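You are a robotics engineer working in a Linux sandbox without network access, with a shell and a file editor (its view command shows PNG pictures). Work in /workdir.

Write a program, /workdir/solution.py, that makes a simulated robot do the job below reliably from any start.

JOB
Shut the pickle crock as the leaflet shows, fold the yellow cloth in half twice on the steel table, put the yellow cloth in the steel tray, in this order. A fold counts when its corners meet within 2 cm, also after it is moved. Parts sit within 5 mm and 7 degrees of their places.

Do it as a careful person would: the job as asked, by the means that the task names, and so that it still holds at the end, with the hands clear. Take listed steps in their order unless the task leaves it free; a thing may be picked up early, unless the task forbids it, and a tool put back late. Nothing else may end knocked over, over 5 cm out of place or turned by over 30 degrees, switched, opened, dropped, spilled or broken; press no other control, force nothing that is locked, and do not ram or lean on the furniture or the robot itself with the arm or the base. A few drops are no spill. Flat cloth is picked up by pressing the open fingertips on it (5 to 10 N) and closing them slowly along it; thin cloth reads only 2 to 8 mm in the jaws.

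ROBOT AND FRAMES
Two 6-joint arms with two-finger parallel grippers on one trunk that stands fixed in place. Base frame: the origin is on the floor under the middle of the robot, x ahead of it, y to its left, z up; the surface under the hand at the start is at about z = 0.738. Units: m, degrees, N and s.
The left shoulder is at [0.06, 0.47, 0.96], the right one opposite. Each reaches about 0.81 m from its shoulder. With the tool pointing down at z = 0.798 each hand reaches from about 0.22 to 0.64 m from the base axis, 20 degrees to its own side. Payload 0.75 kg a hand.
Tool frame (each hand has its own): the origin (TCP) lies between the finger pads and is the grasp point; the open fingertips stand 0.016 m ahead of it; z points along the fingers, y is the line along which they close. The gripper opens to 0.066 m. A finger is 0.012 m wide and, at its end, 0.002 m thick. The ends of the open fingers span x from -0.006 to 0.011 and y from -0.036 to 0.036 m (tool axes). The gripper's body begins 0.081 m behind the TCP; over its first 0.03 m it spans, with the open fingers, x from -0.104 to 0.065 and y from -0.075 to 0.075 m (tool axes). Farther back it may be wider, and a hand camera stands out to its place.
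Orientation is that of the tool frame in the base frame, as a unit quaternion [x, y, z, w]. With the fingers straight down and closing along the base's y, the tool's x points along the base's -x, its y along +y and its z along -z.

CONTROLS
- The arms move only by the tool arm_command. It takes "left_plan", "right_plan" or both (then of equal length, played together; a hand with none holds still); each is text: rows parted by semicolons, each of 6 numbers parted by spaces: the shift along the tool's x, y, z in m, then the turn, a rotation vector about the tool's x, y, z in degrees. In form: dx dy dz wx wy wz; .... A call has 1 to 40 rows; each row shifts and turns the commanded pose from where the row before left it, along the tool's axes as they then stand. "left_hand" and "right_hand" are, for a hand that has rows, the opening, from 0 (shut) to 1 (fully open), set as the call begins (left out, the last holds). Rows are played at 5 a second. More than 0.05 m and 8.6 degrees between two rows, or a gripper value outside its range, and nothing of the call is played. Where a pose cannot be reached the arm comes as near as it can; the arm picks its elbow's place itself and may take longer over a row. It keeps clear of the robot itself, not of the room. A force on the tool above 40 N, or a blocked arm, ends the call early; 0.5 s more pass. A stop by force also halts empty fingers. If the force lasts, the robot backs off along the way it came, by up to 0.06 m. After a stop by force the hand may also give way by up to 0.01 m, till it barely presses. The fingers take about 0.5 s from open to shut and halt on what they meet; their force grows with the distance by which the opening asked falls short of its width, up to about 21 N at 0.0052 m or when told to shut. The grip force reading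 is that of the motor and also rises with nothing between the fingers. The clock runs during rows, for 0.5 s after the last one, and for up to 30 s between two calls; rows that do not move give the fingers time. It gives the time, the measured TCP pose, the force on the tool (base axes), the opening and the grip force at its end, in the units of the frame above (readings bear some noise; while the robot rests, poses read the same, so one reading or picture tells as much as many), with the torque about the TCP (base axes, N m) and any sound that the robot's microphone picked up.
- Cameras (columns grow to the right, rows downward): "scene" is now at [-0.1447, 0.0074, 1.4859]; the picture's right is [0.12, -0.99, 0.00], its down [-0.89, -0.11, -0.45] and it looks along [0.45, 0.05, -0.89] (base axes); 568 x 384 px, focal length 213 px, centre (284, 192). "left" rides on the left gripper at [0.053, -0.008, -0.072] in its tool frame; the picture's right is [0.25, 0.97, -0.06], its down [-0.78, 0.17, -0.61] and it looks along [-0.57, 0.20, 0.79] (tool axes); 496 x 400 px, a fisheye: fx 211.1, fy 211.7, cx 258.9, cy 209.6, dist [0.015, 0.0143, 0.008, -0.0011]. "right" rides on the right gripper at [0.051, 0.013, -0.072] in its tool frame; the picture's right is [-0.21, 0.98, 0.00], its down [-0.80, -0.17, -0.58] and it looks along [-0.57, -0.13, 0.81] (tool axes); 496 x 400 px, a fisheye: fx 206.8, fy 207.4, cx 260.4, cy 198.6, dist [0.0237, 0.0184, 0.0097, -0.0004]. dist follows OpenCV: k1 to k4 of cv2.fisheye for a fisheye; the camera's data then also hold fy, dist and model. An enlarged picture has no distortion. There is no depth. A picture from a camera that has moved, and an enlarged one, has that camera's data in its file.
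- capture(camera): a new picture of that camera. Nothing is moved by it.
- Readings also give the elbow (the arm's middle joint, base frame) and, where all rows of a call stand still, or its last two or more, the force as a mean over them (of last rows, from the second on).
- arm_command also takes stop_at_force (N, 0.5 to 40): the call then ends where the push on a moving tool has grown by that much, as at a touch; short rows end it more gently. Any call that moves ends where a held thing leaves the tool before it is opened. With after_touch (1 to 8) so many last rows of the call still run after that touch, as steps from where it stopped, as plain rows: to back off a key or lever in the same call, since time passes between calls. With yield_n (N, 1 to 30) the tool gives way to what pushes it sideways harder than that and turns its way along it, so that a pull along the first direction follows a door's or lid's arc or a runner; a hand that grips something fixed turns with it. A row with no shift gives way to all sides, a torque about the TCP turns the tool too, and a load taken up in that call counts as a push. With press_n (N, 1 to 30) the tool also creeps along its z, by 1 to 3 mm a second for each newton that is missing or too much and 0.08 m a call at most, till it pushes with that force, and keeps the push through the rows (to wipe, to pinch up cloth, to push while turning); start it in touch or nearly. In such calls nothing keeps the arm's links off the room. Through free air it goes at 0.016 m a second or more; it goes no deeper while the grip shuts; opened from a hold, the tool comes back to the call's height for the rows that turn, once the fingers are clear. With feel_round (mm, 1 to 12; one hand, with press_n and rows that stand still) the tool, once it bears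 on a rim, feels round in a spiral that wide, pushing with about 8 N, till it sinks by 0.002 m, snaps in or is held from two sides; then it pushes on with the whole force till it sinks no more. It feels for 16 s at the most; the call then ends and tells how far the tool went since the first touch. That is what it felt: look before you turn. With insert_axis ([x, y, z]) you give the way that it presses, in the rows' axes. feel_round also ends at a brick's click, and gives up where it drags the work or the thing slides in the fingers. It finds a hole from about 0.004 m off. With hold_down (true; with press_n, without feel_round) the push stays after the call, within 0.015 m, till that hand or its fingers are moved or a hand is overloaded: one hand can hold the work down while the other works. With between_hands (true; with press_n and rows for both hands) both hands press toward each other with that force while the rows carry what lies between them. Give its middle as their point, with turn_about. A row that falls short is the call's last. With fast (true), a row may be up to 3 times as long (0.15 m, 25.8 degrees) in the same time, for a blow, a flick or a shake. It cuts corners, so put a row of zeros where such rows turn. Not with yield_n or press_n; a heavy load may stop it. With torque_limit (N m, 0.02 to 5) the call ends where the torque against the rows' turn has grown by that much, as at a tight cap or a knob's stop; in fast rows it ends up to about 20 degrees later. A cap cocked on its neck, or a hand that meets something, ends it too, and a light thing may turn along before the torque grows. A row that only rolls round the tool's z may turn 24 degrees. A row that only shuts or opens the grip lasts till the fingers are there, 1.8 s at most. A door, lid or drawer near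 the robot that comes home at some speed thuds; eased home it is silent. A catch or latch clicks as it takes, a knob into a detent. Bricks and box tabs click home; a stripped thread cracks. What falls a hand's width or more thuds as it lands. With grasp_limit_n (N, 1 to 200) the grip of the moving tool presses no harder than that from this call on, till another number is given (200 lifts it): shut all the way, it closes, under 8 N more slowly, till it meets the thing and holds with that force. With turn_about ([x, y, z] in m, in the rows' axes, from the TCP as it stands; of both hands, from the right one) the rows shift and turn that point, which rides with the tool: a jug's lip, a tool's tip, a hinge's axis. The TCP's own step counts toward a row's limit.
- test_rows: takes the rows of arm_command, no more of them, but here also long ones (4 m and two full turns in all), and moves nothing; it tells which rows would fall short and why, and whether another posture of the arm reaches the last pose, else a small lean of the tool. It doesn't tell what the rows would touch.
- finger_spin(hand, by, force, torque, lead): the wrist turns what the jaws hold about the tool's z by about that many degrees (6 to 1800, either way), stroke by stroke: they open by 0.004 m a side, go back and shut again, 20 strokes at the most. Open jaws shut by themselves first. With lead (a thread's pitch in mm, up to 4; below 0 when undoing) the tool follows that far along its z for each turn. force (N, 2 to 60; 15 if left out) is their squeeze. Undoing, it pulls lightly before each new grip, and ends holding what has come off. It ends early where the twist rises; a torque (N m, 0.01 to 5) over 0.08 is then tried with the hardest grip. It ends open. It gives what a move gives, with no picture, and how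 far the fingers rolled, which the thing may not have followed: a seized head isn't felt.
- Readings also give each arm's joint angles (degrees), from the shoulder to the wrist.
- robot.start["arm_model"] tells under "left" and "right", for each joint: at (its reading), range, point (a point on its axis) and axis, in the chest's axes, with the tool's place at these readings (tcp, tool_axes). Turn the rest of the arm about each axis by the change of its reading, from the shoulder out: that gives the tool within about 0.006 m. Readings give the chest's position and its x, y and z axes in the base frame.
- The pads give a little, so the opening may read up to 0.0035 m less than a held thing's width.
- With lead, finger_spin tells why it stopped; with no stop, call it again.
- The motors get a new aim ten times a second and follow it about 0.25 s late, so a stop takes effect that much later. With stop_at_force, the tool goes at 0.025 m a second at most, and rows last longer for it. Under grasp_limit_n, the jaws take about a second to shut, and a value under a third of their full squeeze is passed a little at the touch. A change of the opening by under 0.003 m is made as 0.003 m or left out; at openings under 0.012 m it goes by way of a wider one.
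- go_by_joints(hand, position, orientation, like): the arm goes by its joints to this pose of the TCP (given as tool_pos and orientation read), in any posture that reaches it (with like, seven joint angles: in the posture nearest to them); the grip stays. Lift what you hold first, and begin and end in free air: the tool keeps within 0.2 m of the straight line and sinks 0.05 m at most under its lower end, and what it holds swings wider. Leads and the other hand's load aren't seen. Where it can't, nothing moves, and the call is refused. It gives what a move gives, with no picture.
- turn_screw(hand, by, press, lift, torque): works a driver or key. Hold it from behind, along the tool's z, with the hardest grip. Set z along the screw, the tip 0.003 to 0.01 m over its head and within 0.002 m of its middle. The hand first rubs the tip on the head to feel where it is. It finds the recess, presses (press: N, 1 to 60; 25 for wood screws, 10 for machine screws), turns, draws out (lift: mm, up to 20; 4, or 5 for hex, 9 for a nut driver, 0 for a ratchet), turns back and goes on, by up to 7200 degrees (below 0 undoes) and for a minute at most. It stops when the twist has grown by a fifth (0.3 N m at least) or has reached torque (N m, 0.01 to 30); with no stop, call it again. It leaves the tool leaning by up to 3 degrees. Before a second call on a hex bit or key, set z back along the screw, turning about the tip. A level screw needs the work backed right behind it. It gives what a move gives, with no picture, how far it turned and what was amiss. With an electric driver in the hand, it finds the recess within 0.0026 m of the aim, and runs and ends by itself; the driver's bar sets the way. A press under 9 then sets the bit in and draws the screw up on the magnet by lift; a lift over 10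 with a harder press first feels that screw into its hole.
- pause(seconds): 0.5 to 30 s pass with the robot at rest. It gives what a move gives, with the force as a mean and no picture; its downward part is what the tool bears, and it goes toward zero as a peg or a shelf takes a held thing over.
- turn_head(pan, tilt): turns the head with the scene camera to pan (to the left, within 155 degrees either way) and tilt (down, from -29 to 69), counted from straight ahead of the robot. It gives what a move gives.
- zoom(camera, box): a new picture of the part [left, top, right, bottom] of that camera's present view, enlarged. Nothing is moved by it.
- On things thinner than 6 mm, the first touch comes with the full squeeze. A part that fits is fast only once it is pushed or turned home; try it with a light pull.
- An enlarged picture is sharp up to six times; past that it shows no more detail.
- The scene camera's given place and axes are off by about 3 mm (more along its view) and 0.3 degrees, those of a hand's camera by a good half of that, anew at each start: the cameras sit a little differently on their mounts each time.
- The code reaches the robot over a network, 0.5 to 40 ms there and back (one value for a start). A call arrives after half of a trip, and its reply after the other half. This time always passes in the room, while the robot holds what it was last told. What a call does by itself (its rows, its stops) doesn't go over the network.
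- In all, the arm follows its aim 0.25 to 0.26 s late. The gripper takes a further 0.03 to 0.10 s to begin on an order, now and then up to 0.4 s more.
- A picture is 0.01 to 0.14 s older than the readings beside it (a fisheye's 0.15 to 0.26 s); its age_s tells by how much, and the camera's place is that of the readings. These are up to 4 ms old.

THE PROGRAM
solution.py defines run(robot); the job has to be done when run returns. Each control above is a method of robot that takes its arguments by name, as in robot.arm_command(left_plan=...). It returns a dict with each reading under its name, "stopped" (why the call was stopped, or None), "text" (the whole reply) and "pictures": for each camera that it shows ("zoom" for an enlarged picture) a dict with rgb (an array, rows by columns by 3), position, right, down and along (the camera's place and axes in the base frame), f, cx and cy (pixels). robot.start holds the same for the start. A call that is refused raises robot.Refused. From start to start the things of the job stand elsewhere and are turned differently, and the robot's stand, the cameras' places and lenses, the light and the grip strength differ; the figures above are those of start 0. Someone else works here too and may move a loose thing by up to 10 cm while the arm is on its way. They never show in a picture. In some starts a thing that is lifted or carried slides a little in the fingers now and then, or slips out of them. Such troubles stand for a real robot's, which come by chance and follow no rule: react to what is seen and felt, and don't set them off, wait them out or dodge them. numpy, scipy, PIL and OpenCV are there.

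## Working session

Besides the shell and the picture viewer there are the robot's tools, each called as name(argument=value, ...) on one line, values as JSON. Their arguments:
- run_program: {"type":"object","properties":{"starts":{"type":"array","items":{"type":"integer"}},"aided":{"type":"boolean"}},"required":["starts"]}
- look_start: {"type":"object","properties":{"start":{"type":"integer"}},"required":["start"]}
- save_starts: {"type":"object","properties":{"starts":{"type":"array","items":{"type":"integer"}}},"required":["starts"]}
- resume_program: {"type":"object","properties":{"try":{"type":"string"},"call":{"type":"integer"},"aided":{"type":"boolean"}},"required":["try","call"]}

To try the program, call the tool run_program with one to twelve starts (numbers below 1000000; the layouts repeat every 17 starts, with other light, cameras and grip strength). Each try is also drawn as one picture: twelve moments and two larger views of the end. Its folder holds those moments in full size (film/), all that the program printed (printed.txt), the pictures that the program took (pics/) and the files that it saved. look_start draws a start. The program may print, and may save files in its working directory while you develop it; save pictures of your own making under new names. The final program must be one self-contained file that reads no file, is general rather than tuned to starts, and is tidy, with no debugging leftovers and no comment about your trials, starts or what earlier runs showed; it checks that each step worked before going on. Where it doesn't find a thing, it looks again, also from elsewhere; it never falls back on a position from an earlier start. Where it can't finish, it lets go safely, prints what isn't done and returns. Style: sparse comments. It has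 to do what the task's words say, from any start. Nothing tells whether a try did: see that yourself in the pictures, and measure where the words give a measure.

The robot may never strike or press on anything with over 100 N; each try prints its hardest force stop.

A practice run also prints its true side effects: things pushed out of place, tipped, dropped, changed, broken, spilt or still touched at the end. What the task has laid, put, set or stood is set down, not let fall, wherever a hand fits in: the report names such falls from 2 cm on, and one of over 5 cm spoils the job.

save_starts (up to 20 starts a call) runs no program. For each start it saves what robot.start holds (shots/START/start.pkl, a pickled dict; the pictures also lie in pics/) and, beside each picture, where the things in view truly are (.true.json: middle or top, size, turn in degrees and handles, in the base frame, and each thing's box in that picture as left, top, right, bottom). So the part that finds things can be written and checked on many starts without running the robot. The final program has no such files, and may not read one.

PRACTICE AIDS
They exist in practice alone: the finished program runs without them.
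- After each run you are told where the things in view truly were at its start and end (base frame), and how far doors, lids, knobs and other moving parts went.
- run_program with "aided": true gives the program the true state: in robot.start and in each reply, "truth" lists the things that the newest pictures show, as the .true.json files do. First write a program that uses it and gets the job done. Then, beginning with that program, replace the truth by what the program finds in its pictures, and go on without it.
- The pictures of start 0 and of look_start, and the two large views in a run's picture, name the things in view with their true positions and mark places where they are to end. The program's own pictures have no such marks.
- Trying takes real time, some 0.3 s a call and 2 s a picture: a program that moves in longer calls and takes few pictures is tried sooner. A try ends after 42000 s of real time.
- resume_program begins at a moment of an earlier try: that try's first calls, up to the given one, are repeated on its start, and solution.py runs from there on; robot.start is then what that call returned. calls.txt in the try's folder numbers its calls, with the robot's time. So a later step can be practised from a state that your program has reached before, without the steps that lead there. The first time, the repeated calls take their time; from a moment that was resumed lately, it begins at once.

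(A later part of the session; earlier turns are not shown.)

View /workdir/v/a.png

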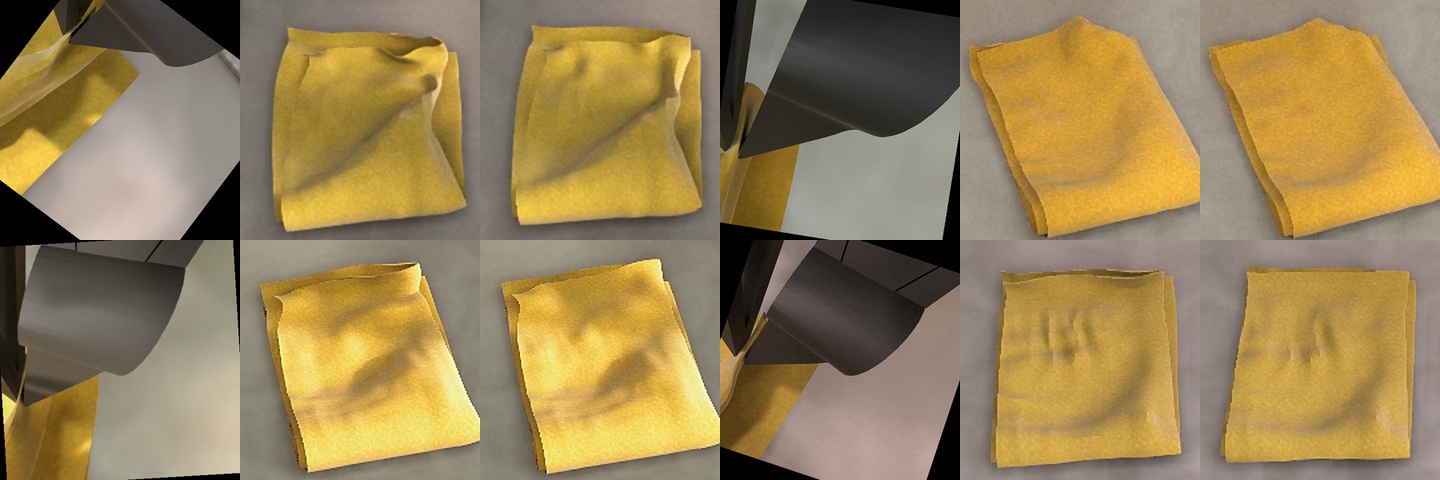

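```bash
cd /workdir/dev; ls; wc -l m_*.py; cat m_cloth.py
```

```text
a1.py
a10.py
a100.py
a101.py
a11.py
a12.py
a13.py
a14.py
a15.py
a16.py
a17.py
a18.py
a19.py
a2.py
a20.py
a21.py
a22.py
a23.py
a24.py
a25.py
a26.py
a27.py
a28.py
a29.py
a3.py
a30.py
a31.py
a32.py
a33.py
a34.py
a4.py
a40.py
a41.py
a42.py
a43.py
a5.py
a50.py
a51.py
a52.py
a53.py
a6.py
a60.py
a61.py
a62.py
a63.py
a64.py
a7.py
a70.py
a71.py
a8.py
a80.py
a81.py
a82.py
a83.py
a84.py
a85.py
a86.py
a87.py
a88.py
a89.py
a9.py
a90.py
a91.py
a92.py
a93.py
a94.py
a95.py
a96.py
a97.py
a98.py
a99.py
base.py
cal.pkl
cr.py
crop.py
d2
d3
d4
dd
e90.py
e91.py
e92.py
e93.py
e94.py
e95.py
e96.py
e97.py
ed.py
env.py
f1.py
f2.py
final.py
ids.py
kin.py
last.py
lay.py
lg.py
lint.py
m_cloth.py
m_crock.py
m_main.py
m_motion.py
m_scene.py
m_shapes.py
m_vision.py
mk
mont.py
o1.txt
o2.txt
old
old_cloth_088.py
p.py
pm.py
q.py
q2.py
r1.py
r2.py
r20.py
r3.py
r30.py
r31.py
r32.py
r33.py
r34.py
r4.py
r5.py
r6.py
rec.py
rings.pkl
rp.py
sh.py
show.py
sp.sh
st.py
states.py
survey.py
t1.py
t10.py
t11.py
t12.py
t13.py
t14.py
t15.py
t16.py
t17.py
t18.py
t19.py
t2.py
t20.py
t21.py
t22.py
t23.py
t24.py
t25.py
t26.py
t27.py
t28.py
t29.py
t3.py
t30.py
t31.py
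t32.py
t33.py
t34.py
t35.py
t36.py
t37.py
t38.py
t39.py
t4.py
t40.py
t41.py
t5.py
t6.py
t7.py
t8.py
t9.py
tg.sh
tr.py
x.py
zs.py
  460 m_cloth.py
  283 m_crock.py
   24 m_main.py
  258 m_motion.py
  157 m_scene.py
   71 m_shapes.py
  210 m_vision.py
 1463 total


# ---------------------------------------------------------------- the cloth

FLAT, STRIP, PACKET = np.array([(0.297, 0.397), (0.152, 0.397), (0.2, 0.155)])
LEAST_PLEAT, SINGLE_PLEAT, NEAT_PLEAT = 0.0012, 0.00225, 0.0056
HEM, FOLD_RADIUS = 0.04, 0.017
HAND_SPACING, SIDE_LEAN, FULL_LEAN = 0.1, 0.46, 0.55
UNROLLING = ((0.016, 0.007, 0.002, 0.15), (0.028, 0.013, 0.003, 0.15), (0.04, 0.019, 0.004, 0.15), (0.04, 0.024, 0.005, 0.18),
             (0.04, 0.03, 0.005, 0.2), (0.04, 0.03, 0.012, 0.2), (0.04, 0.03, 0.055, 0.2))


def by_tips(tip, rot):
    """The pose that puts the fingertips' lower corners at `tip`."""
    return tip - rot.apply([0.0025 - np.clip(0.05 * rot.apply([1, 0, 0])[2], -0.0045, 0.0045), 0, TIP]), rot


def tips_of(arm):
    return 2 * arm.pos - by_tips(arm.pos, arm.rot)[0]


def least_lean(arm, tips, yaw):
    for lean in np.linspace(0, FULL_LEAN, 11):
        if all(arm.reaches(*by_tips(tip, attitude(yaw, lean)), 0.02) for tip in tips):
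            break
    return attitude(yaw, lean)


def abreast(arms, tip, ahead, roll=0.0, spacing=HAND_SPACING):
    """Both hands side by side with their jaws along `ahead`, the left one at `tip`."""
    right = np.cross(ahead, UP)
    return {arm: by_tips(tip + (arm.side < 0) * spacing * right,
                         Rot.from_rotvec(roll * right) * attitude(heading(ahead) + arm.side * np.pi / 2, -SIDE_LEAN))
            for arm in arms}


class Outline:
    """The cloth from above. Its corners run near right, far right, far left, near left."""

    def __init__(self, corners, rim):
        self.corners, self.rim, self.centre = corners, rim, corners.mean(0)
        along, across = [-0.5, 0.5, 0.5, -0.5] @ corners, [-0.5, -0.5, 0.5, 0.5] @ corners
        self.size = np.array([length(along), length(across)])
        self.yaw = heading(along + np.cross(across, UP))
        self.ahead, self.aside = direction(self.yaw), direction(self.yaw + np.pi / 2)
        self.gaps = length(rim - corners[:, None]).min(1)

    @classmethod
    def around(cls, rim):
        yaw = wrap(np.radians(cv2.minAreaRect(rim[:, :2].astype(np.float32))[2]), np.pi / 2)
        axes = Rot.from_euler("z", yaw).as_matrix()
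        low, high = np.percentile(rim @ axes, [3, 97], axis=0)
        return cls(box_corners(axes @ (low + high) / 2, yaw, high - low), rim)

    def side(self, arm):
        return self.corners[[3, 2] if arm.side > 0 else [0, 1]]

    def matches(self, size, size_within, corners_within):
        return abs(self.size - size).max() < size_within and self.gaps.max() < corners_within


def find_corners(view, corners, edges, reaches=(10, 6, 3)):
    def shifted(x):
        return corners + np.c_[x.reshape(-1, 2), np.zeros(len(corners))]

    zeros = np.zeros(2 * len(corners))
    x, _ = fit_edges([view], lambda x, _: [(*edge, "yellow") for edge in edges(shifted(x))], zeros, zeros + 0.01, reaches)
    return shifted(x)


def end_edges(corners):
    """The edge between two corners, given counter-clockwise, and the first bit of either side."""
    along, steps = corners[1] - corners[0], np.linspace(0.1, 1, 20)[:, None]
    out = np.cross(unit(along), UP)
    for corner, sign in zip(corners, (1, -1)):
        yield corner + sign * steps * along / 2, 0 * steps + unit(along)
        yield corner - 0.04 * steps * out, 0 * steps + sign * out


class Cloth:
    def __init__(self, bench):
        self.bench, self.body, self.eyes, self.arms = bench, bench.body, bench.eyes, bench.body.arms
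        self.holding, self.turned_back = [], np.zeros(3)
        self.folds = self.misses = self.doubles = 0

    def view(self):
        self.bench.park()
        return self.eyes.zoom(self.bench.seek(self.bench.cloth_rim).mean(0), 0.32)

    def outline(self, view):
        rim = self.bench.cloth_rim(view, 0.002 + 0.002 * self.folds)
        outline = Outline(find_corners(view, Outline.around(rim).corners, lambda corners: [polygon_edge(corners)]), rim)
        dbg('look', I(outline.centre[:2]), I(outline.size), round(np.degrees(outline.yaw), 1), I(outline.gaps))
        return outline

    def find_end(self, view, end):
        """The left corner at the cloth's near (-1) or far (1) end, and the way the cloth runs there."""
        rim = self.bench.cloth_rim(view, 0.003)
        corners = Outline.around(rim[end * rim[:, 0] > max(end * rim[:, 0]) - 0.08]).corners
        right, left = find_corners(view, corners[[1, 2] if end > 0 else [3, 0]], end_edges)[::end]
        return left, np.cross(unit(left - right), UP)

    def edge_miss(self, view, arm, point, out):
        """How far beyond `point` that arm's camera sees the cloth's edge."""
        steps, along = np.arange(-0.032, 0.032, 0.0005), np.cross(out, UP)
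        beside_fingers = np.outer(np.linspace(0, 0.015, 9), along) * (along @ arm.rot.apply([1, 0, 0]))
        profile = np.median(sample(view.yellow, view.pixel(point + steps[:, None, None] * out + beside_fingers)), axis=1)
        fall = -ndi.gaussian_filter1d(profile, 2, order=1)
        return steps[fall.argmax()] * out if fall.max() > 0.04 else None

    def sight(self, arm, edges, needed=False):
        """The shift between these edges, each a point and the way out, and where that arm's camera sees them."""
        view = self.eyes.zoom(np.mean([point for point, _ in edges], 0), 0.06, arm)
        seen = [miss for miss in (self.edge_miss(view, arm, *edge) for edge in edges) if miss is not None]
        dbg('seen', I(sum(seen, np.zeros(3)))[:2], len(seen)) if not needed else 0
        if needed and len(seen) < len(edges):
            raise Setback("the cloth's edge is not where it was")
        return sum(seen, np.zeros(3))

    def hover(self, goals, opening, edges):
        """Brings the hands close over their goals, lined up by their own cameras with the cloth's `edges`."""
        self.body.move({arm: [(at_height(pos + [-0.04, 0.08 * arm.side, 0], self.bench.table + 0.2), rot),
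                              (pos + [0, 0.02 * arm.side, 0.1], rot), (pos + 0.05 * UP, rot)]
                        for arm, (pos, rot) in goals.items()}, 0.2, opening=opening)
        goals = {arm: (pos + 0.016 * UP - 0.003 * direction(arm.bearing(pos)), rot) for arm, (pos, rot) in goals.items()}
        self.body.settle(goals, 0.0013, 1 if edges else 5)
        if edges:
            for arm in goals:
                arm.trim(-np.clip(self.sight(arm, edges[arm], needed=True), -0.009, 0.009))
            dbg('trim', *[I(arm.errors - arm.calibration)[14:16] for arm in goals])
            self.body.settle(goals)

    def press(self, goals, opening, force, edges=None):
        self.hover(goals, opening, edges)
        self.bear_down(goals, opening, force)
        return {arm: arm.aim for arm in goals}

    def bear_down(self, goals, opening, force):
        """Sets the fingertips down and rolls each hand until both of them bear alike."""
        free, rolls = {arm: (min(arm.push, 3), arm.torque / 2) for arm in goals}, {}
        for _ in range(24):
            rows = {}
            for arm, (pos, rot) in goals.items():
                push, gap, tilt = arm.push - free[arm][0], arm.pos[2] - pos[2], (rot * arm.rot.inv()).as_rotvec()
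                if push > 5 and gap > 0.012 or length(tilt) > 0.15:
                    raise Setback("something is in the hand's way")
                give = length(level(pos - arm.shoulder)) ** 2 / JOINT_STIFFNESS * (UP + 0.7 * direction(arm.bearing(pos)))
                step = max(gap, 0.004) * UP if push < 1 else (force - push) * give
                if arm in rolls or push > force - 1 and length(tilt[:2]) < 0.02:
                    axis = unit(np.cross(rot.apply([0, 1, 0]), UP))
                    twist = (arm.torque - free[arm][1]) @ axis
                    roll = rolls.setdefault(arm, np.copysign(0.007, twist) * (opening > 0.01))
                    if roll * twist < 0 or abs(tilt @ axis) > 0.11:
                        rolls[arm] = -roll / 2 if abs(twist) > 0.25 * push * opening and abs(roll) > 0.003 else 0
                    if not rolls[arm]:
                        continue
                    step, tilt = 0, rolls[arm] * axis
                rows[arm] = [(arm.aim[0] - step * k, Rot.from_rotvec(tilt * k) * arm.aim[1]) for k in (0.3, 0.7, 1, 1, 1)]
            if not rows:
                break
            self.body.send(rows)
        dbg('press', _, *[f'z{(arm.pos - pos)[2] * 1000:.0f} r{(arm.rot * rot.inv()).as_rotvec() @ unit(np.cross(rot.apply([0, 1, 0]), UP)) * 100:.0f}' for arm, (pos, rot) in goals.items()]) if opening > .01 else 0

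    def pinch(self, goals, opening, force, edges=None, toward=(0, 0, 0), neat=()):
        """Gathers a pleat, `toward` a finger that stays put if that is given. The `neat` arms redo one that bunches."""
        aims = self.press(goals, opening, force, edges)
        self.holding = list(goals)
        shutting, parting = np.linspace(opening, 0, int(opening / 0.005)), np.linspace(0, opening, 4)
        for again in range(5):
            if again:
                self.body.stroke(aims, parting, np.outer((opening - parting) / 2 - JOINT_PLAY * (parting > 0), toward), 2)
            self.body.stroke(aims, shutting, np.outer((opening - shutting) / 2 + JOINT_PLAY, toward))
            self.body.ease_up(aims)
            aims = {arm: aims[arm] for arm in aims if arm in neat and arm.width > NEAT_PLEAT}
            if not aims:
                break
            dbg('jam', round(neat[0].width * 1000, 1))
        self.body.ease_up(goals)
        dbg('pinch', np.array([arm.width for arm in goals]) * 1000, I([arm.pos[2] - goals[arm][0][2] for arm in goals]))
        if min(arm.width for arm in goals) < LEAST_PLEAT:
            raise Setback("the fingers have missed the cloth")

    def let_go(self, arms, opening):
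        self.holding = []
        self.body.grip(arms, opening, 4)
        self.body.move({arm: [(arm.pos + 0.03 * UP, arm.rot), (arm.pos + [0, 0.015 * arm.side, 0.07], arm.rot)]
                        for arm in arms}, 0.08)

    def unroll(self, arms, ahead):
        """Lets go of an edge that was carried over, so that the trailing fingers brush its hem open."""
        self.holding, aims = [], {arm: arm.aim for arm in arms}
        for opening, on, up, roll in UNROLLING:
            turn = Rot.from_rotvec(roll * np.cross(ahead, UP))
            self.body.play({arm: [(pos + on * ahead + up * UP, turn * rot)] for arm, (pos, rot) in aims.items()}, 0.08,
                           opening=opening, still=True)

    def set_down(self):
        """Lays down whatever the fingers hold, drawing it out toward the middle of the table."""
        arms = self.holding
        if arms:
            tips = np.mean([tips_of(arm) for arm in arms], 0)
            drop = max(tips[2] - self.bench.table - 0.015, 0)
            step = np.array([np.sign(0.42 - tips[0]) * np.clip(2 * drop - 0.12, 0, abs(0.42 - tips[0]) + 0.08), 0, -drop])
            self.body.send({arm: [(arm.aim[0] + k * step, arm.aim[1]) for k in np.linspace(0, 1, 20)] for arm in arms},
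                           still=True)
            self.let_go(arms, 0.045)

    def hang_and_lay(self, goals, yaw, slack):
        """Lifts the cloth until it hangs free, takes out the `slack` between the hands and draws it out on the table."""
        middle, edge, drop = np.mean([pos for pos, _ in goals.values()], 0), self.bench.near_edge, FLAT[0] / 2 - 0.014
        start = max(edge, 0.25)
        end = min(start + drop + 0.08, edge + 0.345, 0.6)

        def poses(share, x, height):
            spin, centre = Rot.from_euler("z", -share * yaw), np.array([x, middle[1], middle[2] + height])
            for pitch in np.linspace(0, 0.6, 7):
                found = {arm: (centre + spin.apply(pos - middle) + [0, share * arm.side * slack / 2, 0],
                               Rot.from_euler("y", -pitch) * spin * rot) for arm, (pos, rot) in goals.items()}
                if all(arm.reaches(*pose, 0.02) for arm, pose in found.items()):
                    break
            return found

        def follow(*stations, **options):
            self.body.move({arm: [poses(*station)[arm] for station in stations] for arm in goals}, **options)

        follow((0, middle[0], drop), (0, middle[0] + min(start - middle[0], 0) / 4, drop + 0.05), (1, start, drop + 0.05),
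               speed=0.1, rest=4)
        spy('hang', I(slack))
        follow((1, start, drop + 0.012), (1, end - 0.95 * drop + 0.02, drop - 0.018), speed=0.08)
        follow((1, end - 0.025, 0.028), (1, end, 0.01), speed=0.08, rest=2)

    def spread_jaws(self, goals, ahead):
        """The rear finger of each hand pins the cloth while the front one strokes along it."""
        aims = self.press(goals, 0.004, 6)
        self.body.stroke(aims, np.linspace(0.016, FULL_OPENING, 5), np.outer(np.linspace(0.009, 0.036, 5), ahead), 1)
        self.let_go(goals, FULL_OPENING)

    def along_diagonal(self, corner, out, behind):
        """The arm on that corner's side, and an attitude with its jaws along `out` that reaches `behind` the corner."""
        arm = min(self.arms, key=lambda arm: length(corner + 0.1 * out - arm.shoulder))
        easiest = arm.bearing(corner) - 0.3 * arm.side
        yaw = easiest + wrap(heading(out) + np.pi / 2 - easiest, np.pi)
        return arm, least_lean(arm, [corner - behind * out + 0.1 * UP, corner + 0.05 * UP, corner], yaw)

    def smooth_corner(self, corner, out):
        arm, rot = self.along_diagonal(corner, out, 0.06)
        pos, rot = by_tips(corner - 0.057 * out, Rot.from_rotvec(0.04 * np.cross(out, UP)) * rot)
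        if arm.reaches(pos + 0.035 * out + 0.03 * UP, rot):
            self.spread_jaws({arm: (pos, rot)}, out)

    def turn_back(self, view, corner):
        """Takes a turned-over corner by a pleat too small for the layer under it, and carries it back to its place."""
        rim = level(self.bench.cloth_rim(view, FOLD_RADIUS) - corner)
        fold = rim[length(rim) < 1.15 * length(rim).min()]
        out = np.linalg.svd(fold - fold.mean(0))[2][1]
        out *= -np.sign(fold.mean(0) @ out)
        opening = min(0.027 + 0.0035 * self.misses, 0.042)
        inset = 0.015 + opening / 2 + 0.012 * (self.doubles % 4)
        behind = -2 * fold.mean(0) @ out - FOLD_RADIUS - inset
        tip, span = at_height(corner - behind * out, self.bench.table), behind - min(inset, 0.04) - 0.005
        dbg('flap', I(tip - inset * out)[:2], I(min(_G['x'].corners(), key=lambda c: length(c - tip)))[:2])
        arm, rot = self.along_diagonal(corner, out, behind)
        self.misses += 1
        self.pinch({arm: by_tips(tip, rot)}, opening, 6.5)
        poses = [by_tips(tip + share * span * out + up * UP, Rot.from_rotvec(0.1 * share * np.cross(out, UP)) * rot)
                 for share, up in ((0.2, 0.035), (0.45, 0.05), (0.75, 0.045), (1, 0.018))]
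        dragged = arm.width > SINGLE_PLEAT
        if not dragged:
            self.body.move({arm: poses[:1]}, 0.08, 2)
            now = self.bench.cloth_rim(self.eyes.zoom(corner + rim.mean(0), 0.32), FOLD_RADIUS) - corner
            dbg('dragged', I(min(now @ out) - min(rim @ out)))
            dragged = min(now @ out) - min(rim @ out) > 0.013
        if dragged:
            self.misses, self.doubles = max(self.misses - 2, 0), self.doubles + 1
            raise Setback("the fingers have taken both layers")
        self.body.move({arm: poses[1:]}, 0.08, 2)
        self.unroll([arm], out)
        self.turned_back, self.misses = out, 0
        outline = self.outline(self.view())
        spy('flat')
        k = length(outline.corners - corner).argmin()
        if 0.01 < outline.gaps[k] < 0.045:
            self.smooth_corner(outline.corners[k], out)
            spy('flat')

    def fold_first(self, flat):
        """Lifts the cloth by its middle line, so that the halves hang together."""
        goals = {}
        for arm in self.arms:
            near, far = flat.side(arm)
            # A side that was turned back lies in wrinkles, so its middle is measured from its smooth end.
            slack = (FLAT[0] - length(far - near)) * (self.turned_back[1] * arm.side > 0) * np.sign(self.turned_back[0])
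            tip = (near + far) / 2 - 0.028 * arm.side * flat.aside + (slack / 2 + 0.0032 + 0.0006 * arm.side) * flat.ahead
            goals[arm] = by_tips(tip, least_lean(arm, [tip, tip + 0.1 * UP], flat.yaw - arm.side * np.pi / 2))
        self.pinch(goals, 0.042, 11)
        self.hang_and_lay(goals, flat.yaw, max(FLAT[1] - flat.size[1] - 0.006, 0))
        self.let_go(goals, 0.03)
        self.folds, self.misses = 1, 0

    def turn_strip(self, strip, near):
        """Slides the strip with a fingertip of each hand until it runs straight ahead from `near`."""
        yaw = strip.yaw + np.pi / 2 * strip.size.argmax()
        spread, turn = 0.1 * direction(yaw) + 0.035 * direction(yaw + np.pi / 2), -1.03 * yaw

        def pose(arm, share, centre):
            spin = Rot.from_euler("z", share * turn)
            tip = centre + spin.apply(arm.side * spread * (1 + 0.02 * share) - 0.02 * direction(yaw))
            lean = np.clip(2 * (length(level(tip - arm.shoulder)) - 0.32), 0.2, FULL_LEAN)
            return by_tips(tip, Rot.from_rotvec(lean * direction(arm.bearing(tip) - np.pi / 2)) * spin
                           * attitude(-0.5 * arm.side - turn / 2))

        end = np.array([near + strip.size.max() / 2, -0.01, strip.centre[2]])
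        while end[1] < 0.07 and not self.body.left.reaches(*pose(self.body.left, 1, end), 0.03):
            end[1] += 0.005
        if yaw < 0.8:
            end[1] = np.clip(strip.centre[1], end[1], end[1] + 0.03)
        turned = end - [0.06 * (yaw > 0.8), 0, 0]
        goals = {arm: pose(arm, 0, strip.centre) for arm in self.arms}
        self.press(goals, 0.004, 7)
        shares = np.linspace(0, 1, 13)[1:]
        self.body.drag({arm: [pose(arm, share, strip.centre + share * (turned - strip.centre)) for share in shares]
                        + [pose(arm, 1, end)] for arm in goals})
        self.let_go(goals, 0.004)

    def carry(self, tip, ahead, *stations, speed=0.08, rest=2, **options):
        """Takes both hands abreast through stations of (way ahead of `tip`, height over the table, roll)."""
        poses = [abreast(self.arms, at_height(tip + on * ahead, self.bench.table + up), ahead, roll, HAND_SPACING + 0.005)
                 for on, up, roll in stations]
        self.body.move({arm: [pose[arm] for pose in poses] for arm in self.arms}, speed, rest, **options)

    def take_near_end(self, corner, ahead, rim):
        """Pushes both layers of the strip's near end up into a pleat; gives the left hand's distance from the corner."""
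        right = np.cross(ahead, UP)
        notch = min((rim[(rim - corner) @ ahead < 0.003] - corner) @ right, default=0)
        inset = np.clip(notch + 0.014, 0.024, 0.03) + 0.004 * (self.misses % 2)
        tip = at_height(corner + inset * right + (HEM / 2 - 0.001) * ahead, self.bench.table)
        self.misses += 1
        edges = {self.body.left: [(corner + inset * right, -ahead), (corner + 0.015 * ahead, -right)],
                 self.body.right: [(corner + (inset + HAND_SPACING) * right, -ahead)]}
        spy('corners', [corner])
        self.pinch(abreast(self.arms, tip, ahead, 0.035), HEM + 0.009, 12, edges, ahead, [self.body.left])
        self.carry(tip, ahead, (0.033, 0.055, 0))
        spy2('lifted')
        rim = self.bench.cloth_rim(self.eyes.zoom(tip + 0.05 * ahead, 0.2))
        if min((rim - tips_of(self.body.left)) @ ahead) < -0.012:
            raise Setback("the lower layer is not in the fingers")
        return inset

    def fold_second(self, strip, inset):
        """Draws the strip within reach by the end that the hands hold, and lays that end on the far one."""
        left = self.body.left
        self.body.right.trim([0.006, left.calibration[15] - left.errors[15], 0])
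        left.trim()
        far = np.array([max(self.bench.near_edge + 0.01, 0.32) + PACKET[0], min(strip.corners[2, 1] - inset, 0.125),
                        self.bench.table])
        dbg('line', I(far - tips_of(left))[:2])
        self.carry(far, direction(0), (-0.26, 0.12, 0), (-0.255, 0.19, 0))
        corner, out = self.find_end(self.eyes.zoom(far, 0.25), 1)
        right, ahead = np.cross(out, UP), direction(0.6 * heading(out))
        tip = corner + (inset - 0.0105) * right - (HEM - 0.0045) * ahead
        spy('corners', [corner])
        self.carry(tip, ahead, (-0.15, 0.155, 0), (-0.11, 0.123, 0))
        tip = tip + self.sight(left, [(corner - 0.02 * out, -right)])
        self.carry(tip, ahead, (-0.08, 0.1, 0), (-0.022, 0.05, 0), (-0.01, 0.033, 0.05))
        tip = tip + self.sight(left, [(corner + 0.035 * right, out)])
        self.carry(tip, ahead, (0, 0.018, 0.1))
        self.eyes.zoom(corner, 0.06, left) #D
        spy2('over')
        self.unroll(self.arms, ahead)
        self.folds = 2
        spy2('swept')
        self.smooth_end()

    def smooth_end(self):
        """Strokes the pinched end flat, first with both hands abreast and then toward the free corners."""
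        corner, ahead = self.find_end(self.view(), 1)
        ahead = direction(np.clip(heading(ahead), -0.08, 0.08))
        tip = corner + 0.022 * np.cross(ahead, UP) - 0.06 * ahead
        ends = abreast(self.arms, tip + 0.035 * ahead + 0.03 * UP, ahead, 0.06)
        arms = [arm for arm in self.arms if arm.reaches(*ends[arm])]
        if arms:
            self.spread_jaws(abreast(arms, tip, ahead, 0.06), ahead)
        spy_miss('iron', len(arms))
        corner, ahead = self.find_end(self.view(), 1)
        self.smooth_corner(corner, direction(heading(ahead) + np.pi / 4))

    def fold(self):
        """Does the step that the cloth's outline calls for, until it lies folded twice."""
        self.set_down()
        near = max(self.bench.near_edge + 0.042, 0.276)
        for _ in range(8):
            view = self.view()
            outline = self.outline(view)
            spy('state', self.folds)
            if self.folds == 2 and outline.matches(PACKET, 0.045, 0.05):
                return
            if self.folds == 0 and outline.matches(FLAT, 0.04, 0.08):
                self.fold_first(outline)
            elif self.folds == 0 and outline.matches(FLAT, 0.07, 0.2) and outline.gaps.max() > 0.05:
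                self.turn_back(view, outline.corners[outline.gaps.argmax()])
            elif self.folds == 1 and outline.matches(STRIP, 0.04, 0.05):
                self.turn_strip(outline, near)
            elif self.folds == 1 and outline.matches(STRIP[::-1], 0.08, 0.08):
                corner, ahead = self.find_end(view, -1)
                dbg('end', I(corner[0] - near), I(corner[0] + STRIP[0] * ahead[1] - near))
                if corner[0] + min(STRIP[0] * ahead[1], 0) > near - 0.023:
                    self.fold_second(outline, self.take_near_end(corner, ahead, outline.rim))
                else:
                    self.turn_strip(outline, near)
            else:
                break
        raise Setback("the cloth does not lie as it should")

    def slide_packet(self, packet, place, yaw):
        """Slides the folded cloth under the right hand's fingertips."""
        arm, start = self.body.right, at_height(packet.centre - 0.03 * packet.aside, self.bench.table + 0.004)
        end = at_height(place - 0.03 * direction(yaw + np.pi / 2), start[2])
        rot = least_lean(arm, [start + 0.05 * UP, start - 0.015 * UP, end], packet.yaw)
        self.press({arm: by_tips(start, rot)}, FULL_OPENING, 7)
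        self.body.drag({arm: [by_tips(end, Rot.from_euler("z", yaw - packet.yaw) * rot)]})
        self.let_go([arm], FULL_OPENING)

    def draw_into_tray(self, packet, tray, yaw, shown):
        """Takes the folded cloth by its closed side and draws it over the tray's rim."""
        arm = self.body.right
        tip = at_height(packet.side(arm).mean(0) + (FULL_OPENING / 2 - 0.003) * packet.aside, self.bench.table + 0.004)
        rot = least_lean(arm, [tip, tip + 0.03 * packet.aside + 0.05 * UP], packet.yaw)
        self.pinch({arm: by_tips(tip, Rot.from_rotvec(0.06 * packet.ahead) * rot)}, FULL_OPENING, 14,
                   {arm: [(packet.side(arm).mean(0), -packet.aside)]})
        spy('grasp')
        tray, yaw, share = self.bench.fit_tray(tray, yaw)
        if share < 0.42 * shown:
            raise Setback("the steel tray has been moved")
        aside = direction(yaw + np.pi / 2)
        rot = least_lean(arm, [tray + 0.19 * aside], yaw)
        stations = (0.19, 0.012), (0.16, 0.06), (0.06, 0.057), (0, 0.038), (-0.044, 0.025)
        poses = [by_tips(tray + 0.008 * direction(yaw) + min(out, (tips_of(arm) - tray) @ aside) * aside + up * UP, rot)
                 for out, up in stations]
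        self.body.move({arm: poses}, 0.06, rest=2)
        dbg('lag', I(arm.pos - poses[-1][0]))
        self.body.shift({arm: min(tray[2] + 0.014 - tips_of(arm)[2], 0) * UP}, rest=1)
        self.let_go([arm], 0.04)

    def put_in_tray(self):
        self.set_down()
        for turn in range(5):
            view = self.view()
            tray, yaw, shown = self.bench.seek(self.bench.find_tray)
            beyond = outside(self.bench.cloth_rim(view, TRAY[2]), tray, yaw, TRAY)
            dbg('out', I(beyond.max()), round(shown, 2))
            if beyond.max() < 0.02:
                return
            packet, beside = self.outline(view), tray + 0.215 * direction(yaw + np.pi / 2)
            astray = abs((packet.centre - beside) @ direction(yaw)) > 0.02 or abs(packet.yaw - yaw) > 0.08
            if astray and turn < 2 and beyond.min() > 0:
                self.slide_packet(packet, beside, yaw)
            else:
                spy_miss('slid', I(packet.centre - beside)[:2], round(np.degrees(packet.yaw - yaw)))
                self.draw_into_tray(packet, tray, yaw, shown)
        raise Setback("the cloth does not lie in the tray")
```

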